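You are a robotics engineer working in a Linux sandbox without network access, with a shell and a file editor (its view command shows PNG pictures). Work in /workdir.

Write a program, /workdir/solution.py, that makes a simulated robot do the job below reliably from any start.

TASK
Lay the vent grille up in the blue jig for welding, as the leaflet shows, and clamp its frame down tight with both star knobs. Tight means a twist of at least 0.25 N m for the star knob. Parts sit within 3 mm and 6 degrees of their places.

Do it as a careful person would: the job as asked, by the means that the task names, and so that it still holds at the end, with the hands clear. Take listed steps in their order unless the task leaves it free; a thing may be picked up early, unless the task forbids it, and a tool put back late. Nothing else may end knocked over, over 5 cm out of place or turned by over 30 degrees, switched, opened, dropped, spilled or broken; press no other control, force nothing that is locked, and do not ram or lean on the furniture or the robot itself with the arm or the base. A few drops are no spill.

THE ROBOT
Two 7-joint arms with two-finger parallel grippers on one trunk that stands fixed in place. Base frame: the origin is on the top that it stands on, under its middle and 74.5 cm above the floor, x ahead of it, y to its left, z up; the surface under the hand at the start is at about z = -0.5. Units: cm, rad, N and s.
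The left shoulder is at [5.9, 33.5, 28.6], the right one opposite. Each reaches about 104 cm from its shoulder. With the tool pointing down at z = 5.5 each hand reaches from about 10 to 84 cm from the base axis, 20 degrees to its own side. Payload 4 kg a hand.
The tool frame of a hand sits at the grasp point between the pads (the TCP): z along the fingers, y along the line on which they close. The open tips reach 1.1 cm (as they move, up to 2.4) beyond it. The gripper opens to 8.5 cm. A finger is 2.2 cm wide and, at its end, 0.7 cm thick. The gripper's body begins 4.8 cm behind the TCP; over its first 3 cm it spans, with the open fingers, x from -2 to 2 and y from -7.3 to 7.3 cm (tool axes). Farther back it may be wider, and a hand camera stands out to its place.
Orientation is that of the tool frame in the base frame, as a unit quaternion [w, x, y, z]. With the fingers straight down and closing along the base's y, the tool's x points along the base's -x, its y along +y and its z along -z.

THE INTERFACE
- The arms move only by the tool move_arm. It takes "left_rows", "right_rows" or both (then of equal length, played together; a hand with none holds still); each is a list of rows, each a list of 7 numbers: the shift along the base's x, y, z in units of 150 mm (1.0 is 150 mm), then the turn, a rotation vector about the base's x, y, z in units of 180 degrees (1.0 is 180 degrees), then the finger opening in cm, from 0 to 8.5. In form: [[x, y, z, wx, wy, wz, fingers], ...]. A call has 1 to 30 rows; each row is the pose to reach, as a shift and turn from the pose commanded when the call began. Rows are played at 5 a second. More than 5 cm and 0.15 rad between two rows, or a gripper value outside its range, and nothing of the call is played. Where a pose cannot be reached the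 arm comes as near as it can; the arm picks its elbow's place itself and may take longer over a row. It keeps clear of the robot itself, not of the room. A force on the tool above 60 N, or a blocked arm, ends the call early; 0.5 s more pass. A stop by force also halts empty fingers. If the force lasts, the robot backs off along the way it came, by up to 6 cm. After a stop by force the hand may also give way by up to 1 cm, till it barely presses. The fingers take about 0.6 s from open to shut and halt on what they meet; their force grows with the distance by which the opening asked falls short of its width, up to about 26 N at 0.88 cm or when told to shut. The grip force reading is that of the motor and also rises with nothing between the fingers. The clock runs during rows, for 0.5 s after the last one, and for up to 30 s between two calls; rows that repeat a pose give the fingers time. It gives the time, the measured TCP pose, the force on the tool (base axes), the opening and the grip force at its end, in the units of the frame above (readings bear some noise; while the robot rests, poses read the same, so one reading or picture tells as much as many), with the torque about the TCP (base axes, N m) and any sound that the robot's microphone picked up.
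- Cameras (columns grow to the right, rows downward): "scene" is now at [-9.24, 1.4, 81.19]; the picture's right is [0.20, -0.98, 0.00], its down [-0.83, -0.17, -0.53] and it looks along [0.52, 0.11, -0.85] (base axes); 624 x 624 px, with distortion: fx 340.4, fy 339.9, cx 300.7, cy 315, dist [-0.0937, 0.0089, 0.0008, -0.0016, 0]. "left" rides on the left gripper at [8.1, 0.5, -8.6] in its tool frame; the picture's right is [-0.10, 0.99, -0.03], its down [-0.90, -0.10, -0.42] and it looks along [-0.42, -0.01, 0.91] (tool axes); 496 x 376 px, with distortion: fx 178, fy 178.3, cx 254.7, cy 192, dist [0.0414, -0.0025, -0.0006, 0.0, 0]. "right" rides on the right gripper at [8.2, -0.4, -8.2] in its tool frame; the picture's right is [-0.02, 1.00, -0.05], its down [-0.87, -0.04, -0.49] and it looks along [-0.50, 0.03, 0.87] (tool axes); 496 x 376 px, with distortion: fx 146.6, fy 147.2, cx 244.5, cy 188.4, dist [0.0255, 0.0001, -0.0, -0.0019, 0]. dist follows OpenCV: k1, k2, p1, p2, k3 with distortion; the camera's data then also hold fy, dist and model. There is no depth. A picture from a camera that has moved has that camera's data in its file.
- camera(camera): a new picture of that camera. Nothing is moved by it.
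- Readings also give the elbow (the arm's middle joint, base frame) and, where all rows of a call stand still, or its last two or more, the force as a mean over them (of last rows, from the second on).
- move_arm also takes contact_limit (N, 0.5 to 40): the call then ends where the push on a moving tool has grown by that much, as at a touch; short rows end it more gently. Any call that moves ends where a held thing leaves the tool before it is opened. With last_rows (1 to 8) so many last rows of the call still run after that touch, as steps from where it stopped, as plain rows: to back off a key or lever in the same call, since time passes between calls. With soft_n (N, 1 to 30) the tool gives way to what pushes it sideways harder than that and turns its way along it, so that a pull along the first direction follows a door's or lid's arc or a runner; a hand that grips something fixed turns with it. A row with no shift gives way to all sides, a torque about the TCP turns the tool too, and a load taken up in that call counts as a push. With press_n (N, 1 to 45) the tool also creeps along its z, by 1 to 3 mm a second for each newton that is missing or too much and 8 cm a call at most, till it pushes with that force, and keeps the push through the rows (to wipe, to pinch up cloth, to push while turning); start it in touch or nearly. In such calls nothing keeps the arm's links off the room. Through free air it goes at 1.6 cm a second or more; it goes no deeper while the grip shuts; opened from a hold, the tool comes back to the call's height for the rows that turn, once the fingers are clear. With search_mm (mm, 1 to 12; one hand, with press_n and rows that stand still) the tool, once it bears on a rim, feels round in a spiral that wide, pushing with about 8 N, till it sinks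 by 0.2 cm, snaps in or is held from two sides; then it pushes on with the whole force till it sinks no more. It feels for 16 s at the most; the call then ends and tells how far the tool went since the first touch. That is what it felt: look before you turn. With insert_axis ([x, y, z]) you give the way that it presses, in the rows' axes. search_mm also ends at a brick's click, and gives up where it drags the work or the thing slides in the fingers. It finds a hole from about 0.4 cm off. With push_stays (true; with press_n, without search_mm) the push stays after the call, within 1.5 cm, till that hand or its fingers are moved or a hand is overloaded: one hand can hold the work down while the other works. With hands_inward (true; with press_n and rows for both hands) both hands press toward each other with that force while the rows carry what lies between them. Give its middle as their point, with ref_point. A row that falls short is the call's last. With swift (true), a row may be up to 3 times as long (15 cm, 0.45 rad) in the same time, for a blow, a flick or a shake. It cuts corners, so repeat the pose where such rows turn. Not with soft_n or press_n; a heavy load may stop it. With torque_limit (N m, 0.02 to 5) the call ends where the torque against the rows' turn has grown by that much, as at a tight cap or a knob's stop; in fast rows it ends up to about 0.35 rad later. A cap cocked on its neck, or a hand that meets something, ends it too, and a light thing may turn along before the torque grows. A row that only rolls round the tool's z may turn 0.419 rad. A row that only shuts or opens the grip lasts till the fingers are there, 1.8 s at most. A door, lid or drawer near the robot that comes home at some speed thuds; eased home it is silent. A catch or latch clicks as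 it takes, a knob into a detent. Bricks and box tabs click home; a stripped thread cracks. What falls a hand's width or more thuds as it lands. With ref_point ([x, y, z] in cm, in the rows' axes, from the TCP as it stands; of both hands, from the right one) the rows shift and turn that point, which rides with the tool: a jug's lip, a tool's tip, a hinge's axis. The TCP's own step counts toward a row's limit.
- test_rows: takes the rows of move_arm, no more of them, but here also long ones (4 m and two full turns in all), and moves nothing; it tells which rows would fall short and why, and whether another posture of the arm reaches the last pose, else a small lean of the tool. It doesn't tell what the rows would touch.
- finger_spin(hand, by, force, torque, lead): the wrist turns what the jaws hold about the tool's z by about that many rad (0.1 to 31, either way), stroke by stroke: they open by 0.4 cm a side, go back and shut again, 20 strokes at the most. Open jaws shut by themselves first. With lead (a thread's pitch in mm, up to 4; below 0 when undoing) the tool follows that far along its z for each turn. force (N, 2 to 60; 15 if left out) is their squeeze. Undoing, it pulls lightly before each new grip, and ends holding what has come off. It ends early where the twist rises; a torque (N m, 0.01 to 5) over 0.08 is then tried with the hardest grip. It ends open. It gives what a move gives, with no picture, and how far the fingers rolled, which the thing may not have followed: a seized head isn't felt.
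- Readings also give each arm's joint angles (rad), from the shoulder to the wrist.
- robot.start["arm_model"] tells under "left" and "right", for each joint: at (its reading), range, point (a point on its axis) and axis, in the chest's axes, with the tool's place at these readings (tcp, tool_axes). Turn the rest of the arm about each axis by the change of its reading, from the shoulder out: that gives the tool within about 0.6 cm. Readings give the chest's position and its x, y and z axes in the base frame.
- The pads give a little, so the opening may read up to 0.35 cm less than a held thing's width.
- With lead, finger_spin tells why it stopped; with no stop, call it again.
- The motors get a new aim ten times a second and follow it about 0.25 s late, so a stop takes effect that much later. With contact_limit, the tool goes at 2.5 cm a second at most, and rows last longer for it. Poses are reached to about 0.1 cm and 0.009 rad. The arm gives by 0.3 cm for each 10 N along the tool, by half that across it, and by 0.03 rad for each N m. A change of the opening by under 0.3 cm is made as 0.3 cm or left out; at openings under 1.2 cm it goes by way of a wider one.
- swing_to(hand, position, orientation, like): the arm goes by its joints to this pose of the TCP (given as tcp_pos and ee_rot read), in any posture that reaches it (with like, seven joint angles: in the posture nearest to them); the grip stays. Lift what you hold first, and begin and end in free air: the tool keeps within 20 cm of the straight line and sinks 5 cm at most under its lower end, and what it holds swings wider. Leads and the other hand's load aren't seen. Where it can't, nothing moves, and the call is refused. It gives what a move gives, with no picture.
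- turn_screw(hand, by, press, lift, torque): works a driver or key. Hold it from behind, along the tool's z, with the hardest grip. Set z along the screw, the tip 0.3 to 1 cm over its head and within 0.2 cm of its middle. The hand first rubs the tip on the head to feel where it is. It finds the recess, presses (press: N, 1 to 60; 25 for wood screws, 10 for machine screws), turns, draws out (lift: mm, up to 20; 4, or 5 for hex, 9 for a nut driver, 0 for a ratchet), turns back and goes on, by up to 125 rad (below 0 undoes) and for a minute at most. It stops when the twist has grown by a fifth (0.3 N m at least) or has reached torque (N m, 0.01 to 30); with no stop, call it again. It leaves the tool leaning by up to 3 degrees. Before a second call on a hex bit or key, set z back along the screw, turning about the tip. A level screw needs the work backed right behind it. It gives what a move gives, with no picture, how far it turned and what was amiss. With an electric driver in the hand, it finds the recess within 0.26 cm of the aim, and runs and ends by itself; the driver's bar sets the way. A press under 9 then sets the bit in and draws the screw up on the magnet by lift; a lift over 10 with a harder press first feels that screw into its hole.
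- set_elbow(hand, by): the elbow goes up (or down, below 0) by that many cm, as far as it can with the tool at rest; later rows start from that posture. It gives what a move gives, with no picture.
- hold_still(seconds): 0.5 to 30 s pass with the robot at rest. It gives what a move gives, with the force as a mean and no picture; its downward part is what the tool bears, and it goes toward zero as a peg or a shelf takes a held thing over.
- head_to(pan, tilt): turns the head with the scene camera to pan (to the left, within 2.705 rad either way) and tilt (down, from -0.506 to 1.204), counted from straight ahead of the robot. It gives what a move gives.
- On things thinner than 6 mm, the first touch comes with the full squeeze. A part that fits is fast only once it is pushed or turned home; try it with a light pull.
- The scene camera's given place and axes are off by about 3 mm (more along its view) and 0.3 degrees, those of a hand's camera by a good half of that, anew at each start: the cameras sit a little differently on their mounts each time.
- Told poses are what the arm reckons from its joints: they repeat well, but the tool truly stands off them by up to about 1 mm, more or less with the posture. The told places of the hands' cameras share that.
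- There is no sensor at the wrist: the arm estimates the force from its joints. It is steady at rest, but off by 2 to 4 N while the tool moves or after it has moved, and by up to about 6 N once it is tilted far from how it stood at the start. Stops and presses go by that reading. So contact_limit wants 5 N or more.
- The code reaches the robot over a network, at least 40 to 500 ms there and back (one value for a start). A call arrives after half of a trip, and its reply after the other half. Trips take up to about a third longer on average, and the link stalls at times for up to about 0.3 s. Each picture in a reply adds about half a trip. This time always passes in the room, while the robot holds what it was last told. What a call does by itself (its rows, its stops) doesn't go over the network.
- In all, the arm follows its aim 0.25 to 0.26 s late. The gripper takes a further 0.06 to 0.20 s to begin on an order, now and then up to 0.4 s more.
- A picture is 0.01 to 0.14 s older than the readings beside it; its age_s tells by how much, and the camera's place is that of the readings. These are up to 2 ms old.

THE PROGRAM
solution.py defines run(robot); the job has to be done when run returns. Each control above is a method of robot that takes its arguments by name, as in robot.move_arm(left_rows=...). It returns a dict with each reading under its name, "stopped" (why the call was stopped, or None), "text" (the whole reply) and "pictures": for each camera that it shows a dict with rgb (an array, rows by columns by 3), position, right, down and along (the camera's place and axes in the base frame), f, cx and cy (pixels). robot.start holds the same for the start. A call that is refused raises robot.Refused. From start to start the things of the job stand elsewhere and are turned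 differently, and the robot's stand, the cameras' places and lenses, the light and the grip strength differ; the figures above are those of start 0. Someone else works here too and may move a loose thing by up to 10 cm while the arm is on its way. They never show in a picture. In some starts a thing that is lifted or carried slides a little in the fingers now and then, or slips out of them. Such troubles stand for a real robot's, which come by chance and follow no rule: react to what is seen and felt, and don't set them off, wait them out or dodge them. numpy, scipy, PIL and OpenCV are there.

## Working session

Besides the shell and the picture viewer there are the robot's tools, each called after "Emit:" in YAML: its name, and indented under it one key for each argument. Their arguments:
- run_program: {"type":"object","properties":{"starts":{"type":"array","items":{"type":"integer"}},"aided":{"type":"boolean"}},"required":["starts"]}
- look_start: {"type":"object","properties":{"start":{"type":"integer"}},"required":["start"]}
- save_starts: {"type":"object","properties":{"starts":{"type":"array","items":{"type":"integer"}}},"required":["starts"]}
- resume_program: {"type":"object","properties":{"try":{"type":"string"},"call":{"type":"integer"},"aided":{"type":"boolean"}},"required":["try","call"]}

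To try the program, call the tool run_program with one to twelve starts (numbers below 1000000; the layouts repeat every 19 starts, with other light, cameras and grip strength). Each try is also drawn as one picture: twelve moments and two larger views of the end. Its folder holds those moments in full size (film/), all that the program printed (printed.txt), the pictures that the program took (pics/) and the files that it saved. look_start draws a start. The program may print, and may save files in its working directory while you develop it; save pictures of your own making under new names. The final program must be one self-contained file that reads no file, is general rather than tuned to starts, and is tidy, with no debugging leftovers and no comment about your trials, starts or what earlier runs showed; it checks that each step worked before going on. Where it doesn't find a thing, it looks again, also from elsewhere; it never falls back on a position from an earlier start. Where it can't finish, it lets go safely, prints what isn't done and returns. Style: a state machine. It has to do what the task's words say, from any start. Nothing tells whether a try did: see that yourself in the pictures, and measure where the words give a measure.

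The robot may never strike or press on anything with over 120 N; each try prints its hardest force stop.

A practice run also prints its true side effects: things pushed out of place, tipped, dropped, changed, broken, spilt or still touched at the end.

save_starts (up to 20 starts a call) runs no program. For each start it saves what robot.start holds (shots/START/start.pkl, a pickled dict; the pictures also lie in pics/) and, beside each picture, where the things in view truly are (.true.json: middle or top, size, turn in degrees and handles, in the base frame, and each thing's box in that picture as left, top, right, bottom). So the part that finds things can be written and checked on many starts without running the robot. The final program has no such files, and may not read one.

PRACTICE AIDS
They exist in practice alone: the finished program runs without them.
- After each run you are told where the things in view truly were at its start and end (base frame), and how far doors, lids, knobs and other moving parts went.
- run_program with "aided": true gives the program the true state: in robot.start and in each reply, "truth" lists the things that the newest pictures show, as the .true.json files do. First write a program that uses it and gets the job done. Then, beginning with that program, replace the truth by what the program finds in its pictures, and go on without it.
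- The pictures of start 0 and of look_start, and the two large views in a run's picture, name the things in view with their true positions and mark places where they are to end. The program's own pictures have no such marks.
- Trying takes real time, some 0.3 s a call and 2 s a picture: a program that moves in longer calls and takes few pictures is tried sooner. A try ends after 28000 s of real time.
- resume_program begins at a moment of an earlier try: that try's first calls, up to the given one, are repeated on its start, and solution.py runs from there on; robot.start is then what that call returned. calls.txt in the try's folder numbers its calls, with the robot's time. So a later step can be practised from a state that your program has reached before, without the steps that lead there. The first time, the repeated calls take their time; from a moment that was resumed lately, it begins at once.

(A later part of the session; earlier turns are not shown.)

View /workdir/tmp/o.png

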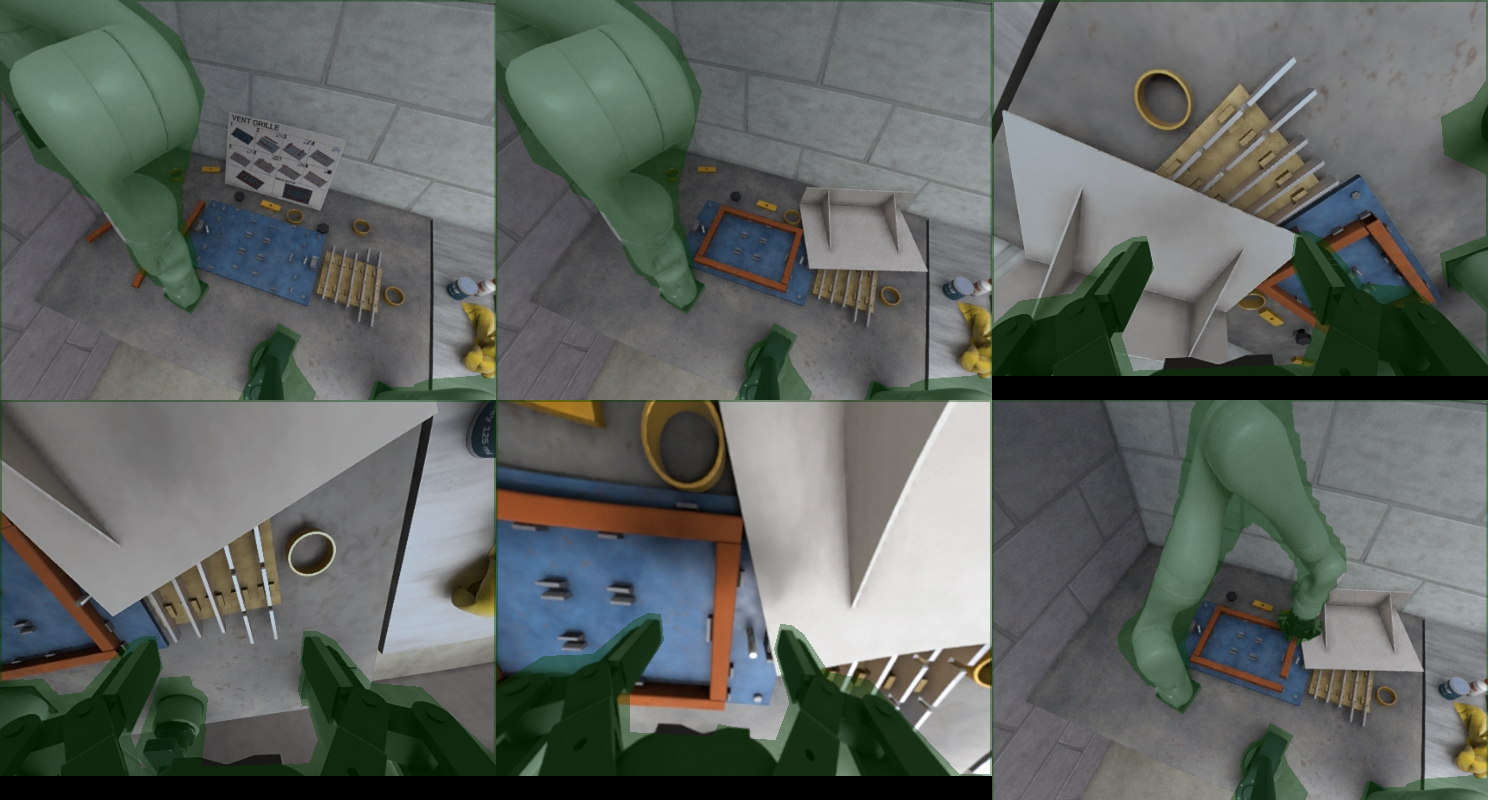

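```bash
cd /workdir && ls && wc -l src/* && ls tries 2>/dev/null | tail -20; cat src/70_job*
```

```text
__pycache__
mk.sh
pics
runs
shots
solution.py
src
start0
tmp
  162 src/10_geometry.py
  126 src/20_kit.py
  167 src/30_arm.py
  197 src/35_vision.py
  125 src/40_room.py
  168 src/45_search.py
  159 src/50_station.py
  161 src/55_stock.py
  168 src/60_planner.py
  323 src/70_job.py
 1756 total


# ---------------------------------------------------------------- the state machine

PICKS_PER_SURVEY = 7
SURVEYS_PER_SEAT = 4
TROUBLES_PER_SEAT = 40
TIGHT = 0.4
THREAD_PITCH = 1.25


class Job:
    """Each state does one step, checks it, and gives the next state."""

    def __init__(self, robot):
        self.robot, self.station = robot, Station(robot)
        self.stock = self.planner = None
        self.part = self.views = self.arm = self.grasp = self.opening = self.seat = self.seating = self.meeting = None
        self.holding = self.doubtful = False
        self.tries, self.failures = collections.Counter(), []

    @property
    def room(self):
        return self.station.room

    def run(self):
        state = self.measure
        while state:
            try:
                state = state()
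            except (Trouble, self.robot.Refused) as trouble:
                print('%s: %s' % (state.__name__, trouble))
                state = self.recover if self.may('recover', TROUBLES_PER_SEAT) else self.finish

    def may(self, step, times):
        """Counts a try at a step. The counts begin anew with each seat that is filled."""
        self.tries[step] += 1
        return self.tries[step] <= times

    # ------------------------------------------------------------ finding things

    def measure(self):
        station = self.station
        if not self.may('measure', 3):
            return self.finish
        pans = [-0.8, 0.8, -0.4, 0.4, 0.0]
        while not station.spot_jig(station.look()):
            if not pans:
                return self.finish
            self.robot.head_to(pan=pans.pop(), tilt=1.05)
        self.robot.head_to(pan=float(np.arctan2(station.jig[1, 3], station.jig[0, 3] + 9)), tilt=1.05)
        station.measure_jig()
        self.stock = Stock(station)
        self.planner = Planner(self.stock)
        return self.survey

    def survey(self):
        if not self.may('survey', SURVEYS_PER_SEAT):
            return self.finish
        self.part, self.room.headroom, self.tries['pick'] = None, 9.0, 0
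        self.stock.survey()
        return self.choose

    def search(self):
        self.room.headroom = 9.0
        self.stock.search(self.part)
        return self.survey if self.stock.missing(self.part.kind) and self.may('look further', 2) else self.choose

    def choose(self):
        stock, kind = self.stock, self.stock.wanted()
        if kind is None:
            return self.finish
        loose = [part for part in stock.parts if part.seat is None and (part.kind is kind or stock.in_the_way(part))]
        if not loose or not self.may('pick', PICKS_PER_SURVEY):
            return self.survey

        def rank(part):
            failed = sum(norm((T - part.T)[:3, 3]) < 4 for T in self.failures)
            return not stock.in_the_way(part), failed // 2, -round(part.T[2, 3]), norm((part.T - self.station.jig)[:2, 3])

        self.part = min(loose, key=rank)
        self.room.headroom = max(solid.corners[:, 2].max() for solid in stock.solids()) + 0.7 - self.room.level
        self.seat = stock.seat_under(self.part)
        return self.inspect if self.seat is None or self.part.kind.sort == 'knob' else self.feel

    def inspect(self):
        """Measures the part from straight above, with the hand that is to take it."""
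        part, kind = self.part, self.part.kind
        self.failures.append(part.T)
        arm, grasp, _ = self.planner.pick(part, self.failures)
        heading = yaw_of(part.T @ grasp.tool) + kind.long * np.pi / 2
        self.views = [self.station.look_at([arm, self.room.other(arm)], part.T[:3, 3], 10, heading, -20)]
        T = self.stock.confirm(part, self.views, 0.3, 1.0)
        if T is None:
            return self.search
        part.T = T
        self.arm, self.grasp, self.opening = self.planner.pick(part, self.failures)
        return self.approach

    # ------------------------------------------------------------ handling things

    def approach(self):
        """Brings the hand over the part, and looks again."""
        arm, part = self.arm, self.part
        self.failures.append(part.T @ self.grasp.tool)
        self.station.bring(arm, self.planner.hover(part.kind, self.grasp, part.T @ self.grasp.tool))
        view = self.station.look(arm)
        if self.stock.confirm(part, [view], 0.15, 0.6) is None:
            return self.search
        T = self.stock.confirm(part, self.views + [view], 0.08, 0.5)
        part.T = part.T if T is None else T
        return self.pick

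    def pick(self):
        arm, part, grasp = self.arm, self.part, self.grasp
        T = part.T @ grasp.tool
        arm.grip(self.opening)
        near = moved(T, 3 * unit(UP - T[2, 1] * T[:3, 1]))
        if not arm.line(near, contact_limit=9):
            arm.line(T, step=0.3, contact_limit=9)
        if norm((arm.T - T)[:3, 3]) > 0.3:
            raise Trouble('the fingers met something on their way down')
        if self.stock.confirm(part, [self.station.look(arm)], 0.15, 0.6) is None:
            raise Trouble('the %s is no longer between the fingers' % part.kind.name)
        self.take(arm, grasp)
        if part.kind.sort == 'knob' and self.seat is not None:
            return self.screw
        self.check_hold(arm.line(self.planner.hover(part.kind, grasp, T), step=1.0, contact_limit=25))
        return self.carry

    def take(self, arm, grasp):
        """Shuts the fingers on the part, and checks by their opening that they have it."""
        kind = self.part.kind
        arm.grip(0)
        if not max(0.15, grasp.width - 0.9) < arm.opening < grasp.width + 0.9:
            found = arm.opening
            arm.grip(max(found, grasp.width) + RELEASE)
            raise Trouble('the fingers shut to %.1f cm, which is not the %s' % (found, kind.name))
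        self.arm, self.holding = arm, True
        self.grasp = grasp._replace(rough=grasp.rough or abs(arm.opening - grasp.width) > 0.2)
        radius = max(kind.half[1:])
        spine = [(x, 0, 0, radius) for x in np.linspace(-1, 1, 9) * (kind.half[0] - radius)]
        arm.load = carried(inv(grasp.tool), np.array(spine))

    def check_hold(self, stopped=None):
        if stopped or self.arm.empty:
            raise Trouble(stopped or 'the %s has left the fingers' % self.part.kind.name)
        self.part.T = self.arm.T @ inv(self.grasp.tool)

    def let_go(self, wider):
        arm = self.arm
        self.part.T = arm.T @ inv(self.grasp.tool)
        arm.grip(max(arm.opening, self.grasp.width) + wider)
        self.holding, arm.load = False, np.zeros((0, 4))

    def rise(self, arm):
        """Lifts a hand and its load clear of the things on the bench. Gives why it could not, or None."""
        balls = carried(arm.T, np.vstack([hand_balls(arm.opening), arm.load]))
        short = self.room.level + self.room.headroom + 0.5 - (balls[:, 2] - balls[:, 3]).min()
        return arm.line(raised(arm.aim, short), step=1.0, contact_limit=25) if short > 0 else None

    def carry(self):
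        """Decides where the part goes: to a seat, to the other hand, or down on the bench for a better grasp."""
        task = self.arm, self.part.kind, self.grasp, self.stock.relief(self.part)
        self.seating = self.planner.seating(*task)
        if self.seating:
            return self.aim
        self.meeting = self.planner.meeting(*task)
        return self.hand_over if self.meeting else self.put_down

    def has_slid(self, views):
        """Checks how the part sits in the fingers, and notes a change."""
        arm, kind = self.arm, self.part.kind
        self.check_hold()
        pads = arm.T @ pose((0, 0, tip_reach(arm.opening) - 0.7))
        T, support = fit(kind, self.part.T, views, (0.3, 0.03, 0.3, 0.005, 0.3 / kind.half[0], 0.003), frame=pads)
        change = inv(pads) @ T @ inv(self.part.T) @ pads
        slid = support > 0.55 and np.any(np.abs(change[[0, 2, 0], [3, 3, 2]]) > (0.25, 0.3, 0.045 if kind.long else 0.11))
        if slid:
            self.part.T, self.grasp = T, self.grasp._replace(tool=inv(T) @ arm.T)
        return slid

    def aim(self):
        """Brings the part over its seat, and looks how it sits in the fingers."""
        station, arm = self.station, self.arm
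        T = station.jig_for[arm] @ self.seating[1] @ self.grasp.tool
        self.room.go(arm, self.planner.hover(self.part.kind, self.grasp, T))
        if self.has_slid([station.look(arm), station.look()]):
            return self.carry if self.may('aim', 4) else self.put_down
        return self.insert

    def insert(self):
        """Lowers the part into its seat. Where it meets a rim, it tries again a little to the side."""
        arm, kind = self.arm, self.part.kind
        self.seat, goal, drop = self.seating
        goal = self.station.jig_for[arm] @ goal
        home = raised(goal @ self.grasp.tool, 0.73 * self.station.scale if kind.sort == 'knob' else drop)
        if kind.long:
            offsets = [(0, 0)] + [(side * x, 0) for x in (0.12, 0.24, 0.38, 0.52) for side in (1, -1)]
        else:
            offsets = np.vstack([(0, 0), polygon(0.13, 6), polygon(0.26, 10)])
        height = 2.0
        for offset in offsets:
            T = moved(home, goal[:3, :2] @ offset)
            arm.line(raised(T, height + 0.4), contact_limit=15)
            arm.line(raised(T, -0.1), step=0.15, contact_limit=9)
            self.check_hold()
            height = arm.T[2, 3] - home[2, 3]
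            if height < 0.45 - drop / 10:
                self.doubtful = np.any(offset) or height > 0.2 or norm(self.grasp.tool[:2, 3]) > 4
                return self.screw if kind.sort == 'knob' else self.release
            arm.line(raised(arm.aim, 0.5))
        self.grasp = self.grasp._replace(rough=True)
        raise Trouble('the %s does not go into its seat' % kind.name)

    def screw(self):
        """Spins the knob down its stud till it is tight, and tries it once more."""
        arm, tight = self.arm, False
        self.holding, self.doubtful, arm.load = False, True, np.zeros((0, 4))
        for _ in range(11):
            reply = arm.spin(7.0, TIGHT, THREAD_PITCH)
            was_tight, tight = tight, 'torque asked for' in (reply['stopped'] or '')
            if was_tight and tight:
                return self.release
            if reply['stopped'] and not tight:
                break
        raise Trouble('the knob does not get tight')

    def release(self):
        """Lets go, and looks whether the part sits."""
        part = self.part
        self.let_go(RELEASE)
        self.rise(self.arm)
        self.arm.grip(8.5)
        part.T = self.station.jig @ part.kind.seats[self.seat]
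        if part.kind.sort != 'knob' and self.stock.confirm(part, [self.station.look(self.arm)], 0.1, 0.4) is None:
            return self.search
        return self.feel if self.doubtful else self.tick_off

    def feel(self):
        """Taps a part in its seat at both ends: that settles it, and tells whether it is all the way down."""
        station, part, (length, _, height) = self.station, self.part, self.part.kind.half
        T, reach = station.jig @ part.kind.seats[self.seat], length - min(1.5, length / 4)
        ends = apply(T, [(reach, 0, height), (-reach, 0, height)])
        front, back = (station.touch(station.handiest(end), end, yaw_of(T) + np.pi / 2) - end[2] for end in ends)
        if min(front, back) < -0.4:
            raise Trouble('the %s is not in its seat' % part.kind.name)
        if max(front, back) < 0.3:
            return self.tick_off
        part.T = T @ motion((0, 0, (front + back) / 2), (0, np.arctan2(back - front, 2 * reach), 0))
        return self.inspect

    def tick_off(self):
        part = self.part
        part.seat, part.T = self.seat, self.station.jig @ part.kind.seats[self.seat]
        self.part, self.failures, self.stock.phantoms = None, [], []
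        self.tries.clear()
        self.room.barred.clear()
        return self.choose

    def hand_over(self):
        giver, taker, (second, T) = self.arm, self.room.other(self.arm), self.meeting
        back = pose((0, 0, -6))
        self.room.go(giver, T @ self.grasp.tool)
        taker.grip(3.0)
        self.room.go(taker, T @ second.tool @ back)
        self.has_slid([self.station.look(arm) for arm in (giver, taker)])
        try:
            if taker.line(self.part.T @ second.tool, contact_limit=12):
                raise Trouble('the second hand met something')
            self.take(taker, second)
        finally:
            idle = self.room.other(self.arm)
            idle.load = np.zeros((0, 4))
            idle.grip(4.0)
            idle.line(idle.aim @ back)
        self.room.park(giver)
        self.check_hold()
        return self.carry

    def put_down(self):
        arm = self.arm
        T = self.planner.resting(arm, self.part, self.grasp)
        self.station.bring(arm, self.planner.hover(self.part.kind, self.grasp, T))
        if not arm.line(raised(T, 2), contact_limit=9):
            arm.line(raised(T, -0.5), step=0.15, contact_limit=8)
        self.let_go(2.0)
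        self.rise(arm)
        return self.search

    # ------------------------------------------------------------ troubles and the end

    def recover(self):
        if self.holding and self.arm.empty:
            self.let_go(0)
        for arm in self.station.arms if self.room else ():
            if self.rise(arm) and self.holding and arm is self.arm:
                self.let_go(RELEASE)
                self.rise(arm)
        if self.holding:
            return self.put_down
        return self.search if self.part else self.survey if self.stock else self.measure

    def finish(self):
        with contextlib.suppress(self.robot.Refused):
            if self.holding:
                self.arm.line(raised(self.arm.aim, self.room.level - self.arm.T[2, 3]), contact_limit=9)
                self.let_go(RELEASE)
        for arm in self.station.arms * 2 if self.room else ():
            with contextlib.suppress(Trouble, self.robot.Refused):
                self.rise(arm)
                self.room.park(arm)
        if not self.stock:
            print('Not done: the jig was not found, so nothing is laid up.')
        elif self.stock.wanted():
            left = [(len(self.stock.free_seats(kind)), kind.name) for kind in self.stock.kinds]
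            print('Not done. Still to be put in place: ' + ', '.join('%d x %s' % entry for entry in left if entry[0]))
        else:
            print('Done: the grille is laid up and both knobs are tight.')


def run(robot):
    Job(robot).run()
```

```bash
cd /workdir && cat src/10* src/20* src/30*
```

```text
import collections
import contextlib
import itertools

import cv2
import numpy as np
from scipy import ndimage
from scipy.sparse.csgraph import dijkstra
from scipy.spatial.transform import Rotation

UP = np.array([0.0, 0.0, 1.0])
DEG = np.pi / 180


class Trouble(Exception):
    """A step did not work out; the state machine decides what comes next."""


# ---------------------------------------------------------------- geometry

def pose(xyz=(0, 0, 0), yaw=0.0):
    c, s = np.cos(yaw), np.sin(yaw)
    return np.array([[c, -s, 0, xyz[0]], [s, c, 0, xyz[1]], [0, 0, 1, xyz[2]], [0, 0, 0, 1.0]])


def motion(shift=(0, 0, 0), turn=(0, 0, 0)):
    T = pose(shift)
    T[:3, :3] = cv2.Rodrigues(np.array(turn, float))[0]
    return T


def moved(T, shift=(0, 0, 0), turn=(0, 0, 0)):
    """T shifted, and turned about its own origin, both in the outer axes."""
    out = pose(T[:3, 3] + shift)
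    out[:3, :3] = cv2.Rodrigues(np.array(turn, float))[0] @ T[:3, :3]
    return out


def raised(T, by):
    return pose((0, 0, by)) @ T


def scaled(T, factor):
    return T @ np.diag([factor, factor, factor, 1.0])


def inv(T):
    return np.linalg.inv(T)


def apply(T, points):
    return np.asarray(points, float) @ T[:3, :3].T + T[:3, 3]


def turn_between(A, B):
    return Rotation.from_matrix(B[:3, :3] @ A[:3, :3].T).as_rotvec()


def turn_onto(a, b):
    """The least turn that takes one direction to another."""
    return unit(np.cross(a, b)) * np.arctan2(norm(np.cross(a, b)), a @ b)


def yaw_of(T):
    return np.arctan2(T[1, 0], T[0, 0])


def wrapped(angle, period=2 * np.pi):
    return (angle + period / 2) % period - period / 2


def norm(v):
    return np.linalg.norm(v, axis=-1)


def unit(v):
    return v / np.maximum(norm(v)[..., None], 1e-9)


class Prism:
    """An outline, drawn out from lo to hi along the z of a frame. hides and gap need it convex."""

    def __init__(self, outline, lo, hi, frame=np.eye(4), hole=False):
        self.made_of = outline, lo, hi, frame, hole
        self.n = len(outline)
        self.corners = apply(frame, [(*p, z) for z in (lo, hi) for p in outline])
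        low, high = self.corners[:self.n], self.corners[self.n:]
        axis, sides = unit(high[0] - low[0]), np.roll(low, -1, 0) - low
        sense = np.sign(np.cross(low, sides).sum(0) @ axis) * (-1 if hole else 1)
        self.normals = np.vstack([sense * unit(np.cross(sides, axis)), -axis, axis])
        self.offsets = (np.vstack([low, low[0], high[0]]) * self.normals).sum(1)

    def at(self, T):
        outline, lo, hi, frame, hole = self.made_of
        return Prism(outline, lo, hi, T @ frame, hole)

    def edges(self):
        """Each edge as its two ends and the normals of its two faces."""
        n, c, f = self.n, self.corners, self.normals
        for i in range(n):
            j = (i + 1) % n
            yield c[i], c[j], f[n], f[i]
            yield c[n + i], c[n + j], f[n + 1], f[i]
            yield c[j], c[n + j], f[i], f[j]

    def hides(self, eye, points, grow=0.0):
        """Which of the lines from the eye to the points pass through the prism."""
        rate = (points - eye) @ self.normals.T
        rate[np.abs(rate) < 1e-9] = 1e-9
        t = (self.offsets + grow - self.normals @ eye) / rate
        return np.where(rate < 0, t, 0).max(-1) < np.where(rate > 0, t, 1).min(-1).clip(max=1)

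    def gap(self, points):
        """How far at least the points lie outside (below 0: inside)."""
        return (points @ self.normals.T - self.offsets).max(-1)


def box(x, y, z, frame=np.eye(4)):
    """A box from its spans; a single number spans as far to either side."""
    x, y, z = [(-span, span) if np.isscalar(span) else span for span in (x, y, z)]
    return Prism([(x[0], y[0]), (x[1], y[0]), (x[1], y[1]), (x[0], y[1])], *z, frame)


def polygon(radius, n=24, x=0.0, y=0.0):
    a = np.arange(n) * 2 * np.pi / n
    return np.c_[x + radius * np.cos(a), y + radius * np.sin(a)]


def axes(x, y, z):
    T = np.eye(4)
    T[:3, :3] = np.transpose([x, y, z])
    return T


def clearance(balls, solids):
    """The least gap between balls (x, y, z, radius) and solids."""
    return min([(solid.gap(balls[..., :3]) - balls[..., 3]).min() for solid in solids], default=np.inf)


def ball_gap(ours, theirs):
    return (norm(ours[:, None, :3] - theirs[:, :3]) - ours[:, 3:] - theirs[:, 3]).min()


class Shape:
    """Convex solids, with points along the drawn edges and in the core to be matched to pictures."""

    def __init__(self, scale, solids, drawn=None, spacing=0.25):
        grown = scaled(np.eye(4), scale)
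        self.solids = [solid.at(grown) for solid in solids]
        rows, shares = [], []
        for a, b, n1, n2 in (edge for prism in drawn or solids for edge in prism.at(grown).edges()):
            length = norm(b - a)
            count = int(np.ceil(length / spacing / np.clip(np.sqrt(length / 4), 0.5, 2.5)))
            rows += [(a + (b - a) * (k + 0.5) / count, unit(b - a), n1, n2) for k in range(count)]
            shares += [length / count * (1 if n1 @ n2 < 0.8 else 0.15)] * count
        self.points, self.tangents, self.face1, self.face2 = np.array(rows).transpose(1, 0, 2)
        self.few = np.searchsorted(np.cumsum(shares), (np.arange(130) + 0.5) / 130 * np.sum(shares))
        low, size = self.points.min(0), np.ptp(self.points, axis=0)
        cells = np.floor((self.points - low) / size * 0.999 * np.ceil(size / 2.0 - 0.5)) @ (1, 100, 0)
        self.stretches = np.float32(cells[:, None] == np.unique(cells[self.few]))
        inside = np.random.default_rng(0).uniform(low, low + size, (1000, 3))
        self.core = inside[np.min([solid.gap(inside) for solid in self.solids], 0) < -0.05][:30]


# ---------------------------------------------------------------- the kit
# Nominal sizes in cm; the kit's true scale is measured on the jig. The jig's frame lies in the middle of
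# the plate's top, with x across the plate, away from the robot, and y along it.

PLATE = np.array([12.91, 20.92])
PLATE_THICKNESS = 1.0
STUD_AT, STUD_HEIGHT = 16.55, 3.8
SIDEWAYS = axes((1, 0, 0), (0, 0, 1), (0, 1, 0))

# Stops, mirrored into all quarters: the axis that they face, the face's place and back, their middle and length.
STOPS = [(0, 3.5, 1, 3.2, 2.0), (0, 2.9, -1, 3.2, 2.0), (0, 9.3, -1, 3.2, 1.6), (0, 11.4, 1, 10.0, 1.6),
         (1, 14.6, 1, 10.4, 1.6), (1, 14.6, 1, 6.0, 1.6), (1, 12.5, -1, 0.0, 3.0)]


def jig_shape(scale):
    solids = [box(*PLATE, (-PLATE_THICKNESS, 0))]
    for side in (1, -1):
        for axis, face, back, middle, length in STOPS:
            profile = [(face, 0), (face + back * 0.6, 0), (face + back * 0.6, 0.9), (face + back * 0.3, 0.9), (face, 0.5)]
            frame = axes(side * np.eye(3)[axis], UP, np.eye(3)[1 - axis])
            solids += [Prism(profile, at - length / 2, at + length / 2, frame) for at in {middle, -middle}]
        heel = pose((0, side * 19.15, 0))
        solids += [box(1.88, 0.8, (0, 2), heel), box((1.25, 1.88), 0.8, (2, 2.7), heel),
                   box((-1.88, -1.25), 0.8, (2, 2.7), heel), Prism(polygon(0.4, 12, 0, side * STUD_AT), 0, STUD_HEIGHT)]
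    return Shape(scale, solids)


def tube_solids(length):
    return [box(length / 2, 1, 1)], [box(length / 2, 0.975, 0.975)]


def bar_solids(length, notches, up):
    """A flat bar on edge, notched to half its height from above (up = 1) or from below (up = -1)."""
    ends = [-length / 2] + [at + side * 0.3 for at in notches for side in (-1, 1)] + [length / 2]
    outline = [(ends[-1], up), (ends[-1], -up), (ends[0], -up), (ends[0], up)]
    for at in notches:
        outline += [(at + x, up * z) for x, z in ((-0.55, 1), (-0.3, 0.7), (-0.3, 0), (0.3, 0), (0.3, 0.7), (0.55, 1))]
    teeth = [box(span, 0.25, (0, up)) for span in zip(ends[::2], ends[1::2])]
    return [box(length / 2, 0.25, (-up, 0))] + teeth, [Prism(outline, -0.25, 0.25, SIDEWAYS)]


def ring_solids():
    outer, inner = polygon(2.82, 18), polygon(2.58, 18)
    wall = [Prism([outer[i - 1], outer[i], inner[i], inner[i - 1]], -0.95, 0.95) for i in range(18)]
    return wall, [Prism(polygon(2.83, 36), -0.95, 0.95), Prism(polygon(2.53, 36), -0.95, 0.95, hole=True)]


def clamp_solids():
    body = box(3.5, 1.2, 0.5)
    return [body], [body, Prism(polygon(0.48, 18), -0.5, 0.5, hole=True)]


def knob_solids():
    hub = Prism(polygon(0.9, 12), -1.25, 0.1)
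    star = polygon(1.84 + 0.15 * np.cos(np.arange(48) * np.pi / 4), 48)
    return [hub, Prism(polygon(1.72, 12), 0.1, 1.25)], [hub, Prism(star, 0.18, 1.17)]


def rack_solids():
    board = box(7.5, 9, 0.6)
    blocks = [box(1, (side * 0.35, side * 1.1), (0.6, 1.7), pose((x, 3.6 * slot, 0)))
              for x in (-4.5, 4.5) for slot in range(-2, 3) for side in (1, -1)]
    return [board] + blocks, [board]


class Kind:
    """One sort of part: its looks, how often it repeats in a full turn, the ways it can rest, and its seats in the jig."""

    def __init__(self, scale, name, colour, size, solids, turns, seats):
        self.name, self.colour, self.turns = name, colour, turns
        self.sort = name.split()[-1]
        self.half = np.array(size) * scale / 2
        self.shape = Shape(scale, *solids)
        self.round, self.long = turns > 2, size[0] > 10
        self.hull = Prism(polygon(self.half[0], 16), -self.half[2], self.half[2]) if self.round else box(*self.half)
        self.seats = [pose(np.array(seat[:3]) * scale, seat[3] * DEG) for seat in seats]
        rolls = {'tube': 4, 'ring': 2, 'clamp': 2}.get(self.sort, 1)
        self.rolls = np.array([motion(turn=(2 * np.pi * k / rolls, 0, 0)) for k in range(rolls)])
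        rests = {'tube': (0,), 'bar': (0, 90, 180), 'knob': (0, 57, 90, 180)}.get(self.sort, (0, 90))
        self.rests = np.array([motion(turn=(roll * DEG, 0, 0)) for roll in rests])
        self.twins = np.array([pose(yaw=yaw * DEG) @ roll for yaw in range(0, 360, 30 if self.round else 180) for roll in self.rolls])

    def upright(self, T):
        """Of the poses that look the same, the most upright one."""
        return max(T @ self.rolls, key=lambda twin: twin[2, 2])

    def tilt(self, T):
        return np.arccos(np.clip(self.upright(T)[2, 2], -1, 1))

    def is_level(self, T):
        """Whether the part lies level, so that a grasp takes it just as planned."""
        return self.tilt(T) < 0.01 or (self.long and np.abs(T[2, :3]).max() > 0.99995)

    def misfit(self, A, B):
        """How far the part's corners lie apart between two poses."""
        T = self.upright(inv(A) @ B)
        T = T @ pose(yaw=(0 if self.round else wrapped(yaw_of(T), np.pi)) - yaw_of(T))
        return norm(apply(T, self.hull.corners) - self.hull.corners).max()


def kit(scale):
    """The parts in the leaflet's order."""
    both = (1, -1)
    return [Kind(scale, *row) for row in (
        ('long tube', 'red', (29.1, 2, 2), tube_solids(29.1), 2, [(s * 10.35, 0, 1, 90) for s in both]),
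        ('short tube', 'red', (18.58, 2, 2), tube_solids(18.58), 2, [(0, s * 13.55, 1, 0) for s in both]),
        ('long bar', 'steel', (24.9, 0.5, 2), bar_solids(24.9, (-6.4, 0, 6.4), 1), 2, [(s * 3.2, 0, 1, 90) for s in both]),
        ('short bar', 'steel', (18.5, 0.5, 2), bar_solids(18.5, (-3.2, 3.2), -1), 2, [(0, y, 1, 0) for y in (0, 6.4, -6.4)]),
        ('ring', 'gold', (5.65, 5.65, 2), ring_solids(), 24, [(s * 6.4, t * 9.6, 1, 0) for s in both for t in both]),
        ('clamp', 'gold', (7, 2.4, 1), clamp_solids(), 2, [(0, s * STUD_AT, 2.5, 90) for s in both]),
        ('knob', 'dark', (4, 4, 2.5), knob_solids(), 6, [(0, s * STUD_AT, 4.25, 0) for s in both]))]


def rack_kind(scale):
    return Kind(scale, 'rack', 'wood', (15, 18, 1.2), rack_solids(), 2, [])


class Part:
    def __init__(self, kind, T):
        self.kind, self.T = kind, T
        self.seat = None

    def solids(self):
        return [solid.at(self.T) for solid in self.kind.shape.solids]


# ---------------------------------------------------------------- one arm

def tool_pose(xyz, heading, pitch=0.0):
    """Fingers down, the camera toward the heading; pitch leans the wrist that way."""
    return pose(xyz, heading) @ motion(turn=(0, pitch, 0)) @ np.diag([1.0, -1, -1, 1])


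def tip_reach(opening):
    """How far the fingertips stand out beyond the TCP: the fingers swing on links."""
    return 2.4 - 5.3 * (1 - np.sqrt(1 - ((opening / 2 - 0.5) / 5.7) ** 2))


def finger_points(opening):
    """Points on the fingers in the tool frame."""
    y, z = opening / 2, tip_reach(opening)
    profile = [(0, 0), (0.38, 0), (0.75, 0), (0, 0.7), (1.25, 0.7), (0, 1.6), (1.6, 1.6), (0, 2.8), (2.1, 2.8), (3.0, 4.3)]
    return np.array([(x, side * (y + out), z - up) for side in (1, -1) for x in np.linspace(-1.1, 1.1, 6)
                     for out, up in profile])


def hand_balls(opening):
    """Fingers, body and camera as balls (x, y, z, radius) in the tool frame."""
    y = 4.1 + 0.15 * opening
    knuckles = [(x, side * y, -7.0, 2.1) for x in (-0.8, 0.8) for side in (1, -1)]
    fingers = [(0, side * (opening / 2 + out), tip_reach(opening) - up, radius)
               for side in (1, -1) for out, up, radius in ((0.6, 1.2, 1.2), (1.3, 4.2, 1.8))]
    body = [(0, 0, -8.0, 3.2), (0, 0, -12.0, 4.2), (-3.0, 0, -10.3, 3.2), (8.3, 0, -10.0, 2.8), (5.0, 2.0, -15.5, 3.5),
            (5.0, -2.0, -15.5, 3.5), (0, 0, -17.0, 4.3), (0, 0, -21.0, 4.3), (0, 0, -26.0, 4.8)]
    return np.array(fingers + knuckles + body)


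def finger_hulls(opening):
    """Corners of convex bodies in the tool frame that take in what the hand hides from its camera."""
    y, z = opening / 2, tip_reach(opening)
    pad = [(1.15, y, z + 0.1), (1.15, y + 0.8, z + 0.1), (1.15, y + 1.35, z - 0.8), (1.15, y, z - 4), (1.15, y + 1.5, z - 4)]
    links = [(1.4, y + 0.1, z - 3.7), (1.4, y + 3.0, z - 4.1), (1.9, y + 0.1, z - 4.8), (1.9, 0.7, -7.5), (1.9, 6.5, -8.5),
             (1.4, 5.5 + 0.22 * opening, -6.5)]
    palm = [(2.0, 3.8, -5.6), (2.0, -3.8, -5.6), (3.8, 3.8, -9.0), (3.8, -3.8, -9.0)]
    return [np.vstack([np.array(hull) * (1, side, 1), np.array(hull) * (-1, side, 1)])
            for hull in (pad, links, palm) for side in (1, -1)]


def carried(T, balls):
    """Points or balls that ride with one or many frames."""
    centres = balls[:, :3] @ np.swapaxes(T[..., :3, :3], -1, -2) + T[..., None, :3, 3]
    return np.concatenate([centres, balls[:, 3:] + 0 * centres[..., :1]], -1)


class Linkage:
    """Forward and inverse kinematics from the robot's own arm model."""

    def __init__(self, model, chest):
        self.limits = np.array(model['range'])
        axes, points = np.array(model['axis'], float), np.array(model['point']) + chest
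        tool = pose(np.array(model['tcp']) + chest)
        tool[:3, :3] = np.array(model['tool_axes']).T
        self.axes, self.points = unit(axes), points
        frames = self.frames(-np.array(model['at']))
        self.axes = np.array([T[:3, :3] @ a for T, a in zip(frames, self.axes)])
        self.points = np.array([apply(T, p) for T, p in zip(frames, points)])
        self.tool = frames[6] @ tool
        self.base = self.points[0, :2]

    def frames(self, q):
        out, T = [], np.eye(4)
        for axis, point, angle in zip(self.axes, self.points, np.transpose(q)):
            K, angle = np.cross(np.eye(3), axis), angle[..., None, None]
            step = np.eye(4) + 0 * angle
            step[..., :3, :3] += np.sin(angle) * K + (1 - np.cos(angle)) * (K @ K)
            step[..., :3, 3] = point - step[..., :3, :3] @ point
            T = T @ step
            out.append(T)
        return out

    def forward(self, q):
        """The tool's pose and the places of shoulder, elbow and wrist, for one or many postures."""
        frames = self.frames(q)
        joints = [frames[i][..., :3, :] @ np.r_[self.points[i], 1] for i in (1, 3, 5)]
        return frames[6] @ self.tool, np.stack(joints, -2)

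    def inverse(self, T, spare=0.015):
        """Joint angles for a pose with the elbow straight up, or None."""
        shoulder, elbow, wrist = self.points[[1, 3, 5]]
        upper, fore, aside = elbow[2] - shoulder[2], wrist[2] - elbow[2], wrist[1] - self.base[1]
        x, y, z = apply(T, (0, 0, wrist[2] - self.tool[2, 3])) - (*self.base, shoulder[2])
        out = np.sqrt(max(x * x + y * y - aside ** 2, 1e-6))
        cosine = (out ** 2 + z ** 2 - upper ** 2 - fore ** 2) / (2 * upper * fore)
        if not -1 < cosine < np.cos(0.3):
            return None
        q1, q4 = np.arctan2(y, x) - np.arctan2(aside, out), np.arccos(cosine)
        q2 = np.arctan2(out, z) - np.arctan2(fore * np.sin(q4), upper + fore * cosine)
        M = ((pose(yaw=q1) @ motion(turn=(0, q2 + q4, 0)))[:3, :3].T @ T[:3, :3] @ self.tool[:3, :3].T)
        q5 = wrapped(np.arctan2(M[1, 2], M[0, 2]), np.pi) if abs(M[1, 2]) > 0.01 else 0.0
        M = pose(yaw=-q5)[:3, :3] @ M
        q = np.array([q1, q2, 0, q4, q5, np.arctan2(M[0, 2], M[2, 2]), np.arctan2(M[1, 0], M[1, 1])])
        q[::2] *= np.sign(self.axes[::2, 2])
        spare = np.r_[[spare] * 6, 0.12]
        return q if np.all((q > self.limits[:, 0] + spare) & (q < self.limits[:, 1] - spare)) else None


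class Arm:
    """The moves of one arm, in absolute poses."""

    def __init__(self, robot, side):
        self.robot, self.side = robot, side
        self.linkage = Linkage(robot.start['arm_model'][side], np.array(robot.start['chest position']))
        self.read(robot.start)
        self.aim, self.fingers = self.T, min(self.opening, 8.5)
        self.load = np.zeros((0, 4))

    def links(self, q):
        """Upper arm and forearm as balls."""
        share = np.linspace(0, 2, 17)
        centres = np.maximum(0, 1 - np.abs(share[:, None] - (0, 1, 2))) @ self.linkage.forward(q)[1]
        radii = np.interp(share, (0, 0.3, 0.7, 1, 1.4, 1.7, 2), (7, 5.2, 5.2, 7, 4.8, 4.6, 5.3))
        return np.concatenate([centres, radii[:, None] + 0 * centres[..., :1]], -1)

    def read(self, reply):
        w, x, y, z = reply[self.side + '_ee_rot']
        self.T = pose(reply[self.side + '_tcp_pos'])
        self.T[:3, :3] = Rotation.from_quat([x, y, z, w]).as_matrix()
        self.q = np.array(reply[self.side + '_joint angles'])
        self.opening = reply[self.side + '_opening']
        self.force = np.array(reply[self.side + '_wrist_force'])
        self.reply = reply

    def play(self, poses, fingers=None, **options):
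        """Plays the poses as rows. Gives why the call stopped early, or None."""
        self.fingers = self.fingers if fingers is None else float(np.clip(fingers, 0, 8.5))
        rows = [np.r_[(T - self.aim)[:3, 3] / 15, turn_between(self.aim, T) / np.pi, self.fingers].tolist()
                for T in poses]
        self.read(self.robot.move_arm(**{self.side + '_rows': rows}, **options))
        short = norm((self.T - poses[-1])[:3, 3]) > 1.0 or norm(turn_between(self.T, poses[-1])) > 0.06
        self.aim = self.T if self.reply['stopped'] or short else poses[-1]
        return self.reply['stopped'] or ('fell short' if short else None)

    def line(self, T, fingers=None, step=2.0, **options):
        shift, turn = (T - self.aim)[:3, 3], turn_between(self.aim, T)
        n = int(np.clip(np.ceil(max(norm(shift) / step, norm(turn) / 0.1)), 1, 30))
        return self.play([moved(self.aim, shift * k / n, turn * k / n) for k in range(1, n + 1)], fingers, **options)

    def grip(self, fingers):
        if abs(fingers - self.fingers) > 0.05:
            self.play([self.aim], fingers)

    @property
    def empty(self):
        """Whether the fingers, told to shut, hold nothing."""
        return self.opening < 0.15 or 'left the tool' in (self.reply['stopped'] or '')

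    def spin(self, by, torque, lead):
        self.read(self.robot.finger_spin(hand=self.side, by=by, torque=torque, lead=lead))
        self.aim, self.fingers = self.T, min(self.opening, 8.5)
        return self.reply

    def swing(self, q, T):
        """Goes by the joints to a pose; if that is refused, by rows along the same way. Gives why it did not get there, or None."""
        x, y, z, w = Rotation.from_matrix(T[:3, :3]).as_quat().tolist()
        try:
            self.read(self.robot.swing_to(hand=self.side, position=T[:3, 3].tolist(), orientation=[w, x, y, z], like=q.tolist()))
        except self.robot.Refused:
            way = [*self.linkage.forward(np.linspace(self.q, q, 61)[1:-1])[0], T]
            return self.play(way[:30], contact_limit=15) or self.play(way[30:], contact_limit=15)
        self.aim = self.T if self.reply['stopped'] else T
        return self.reply['stopped']
```

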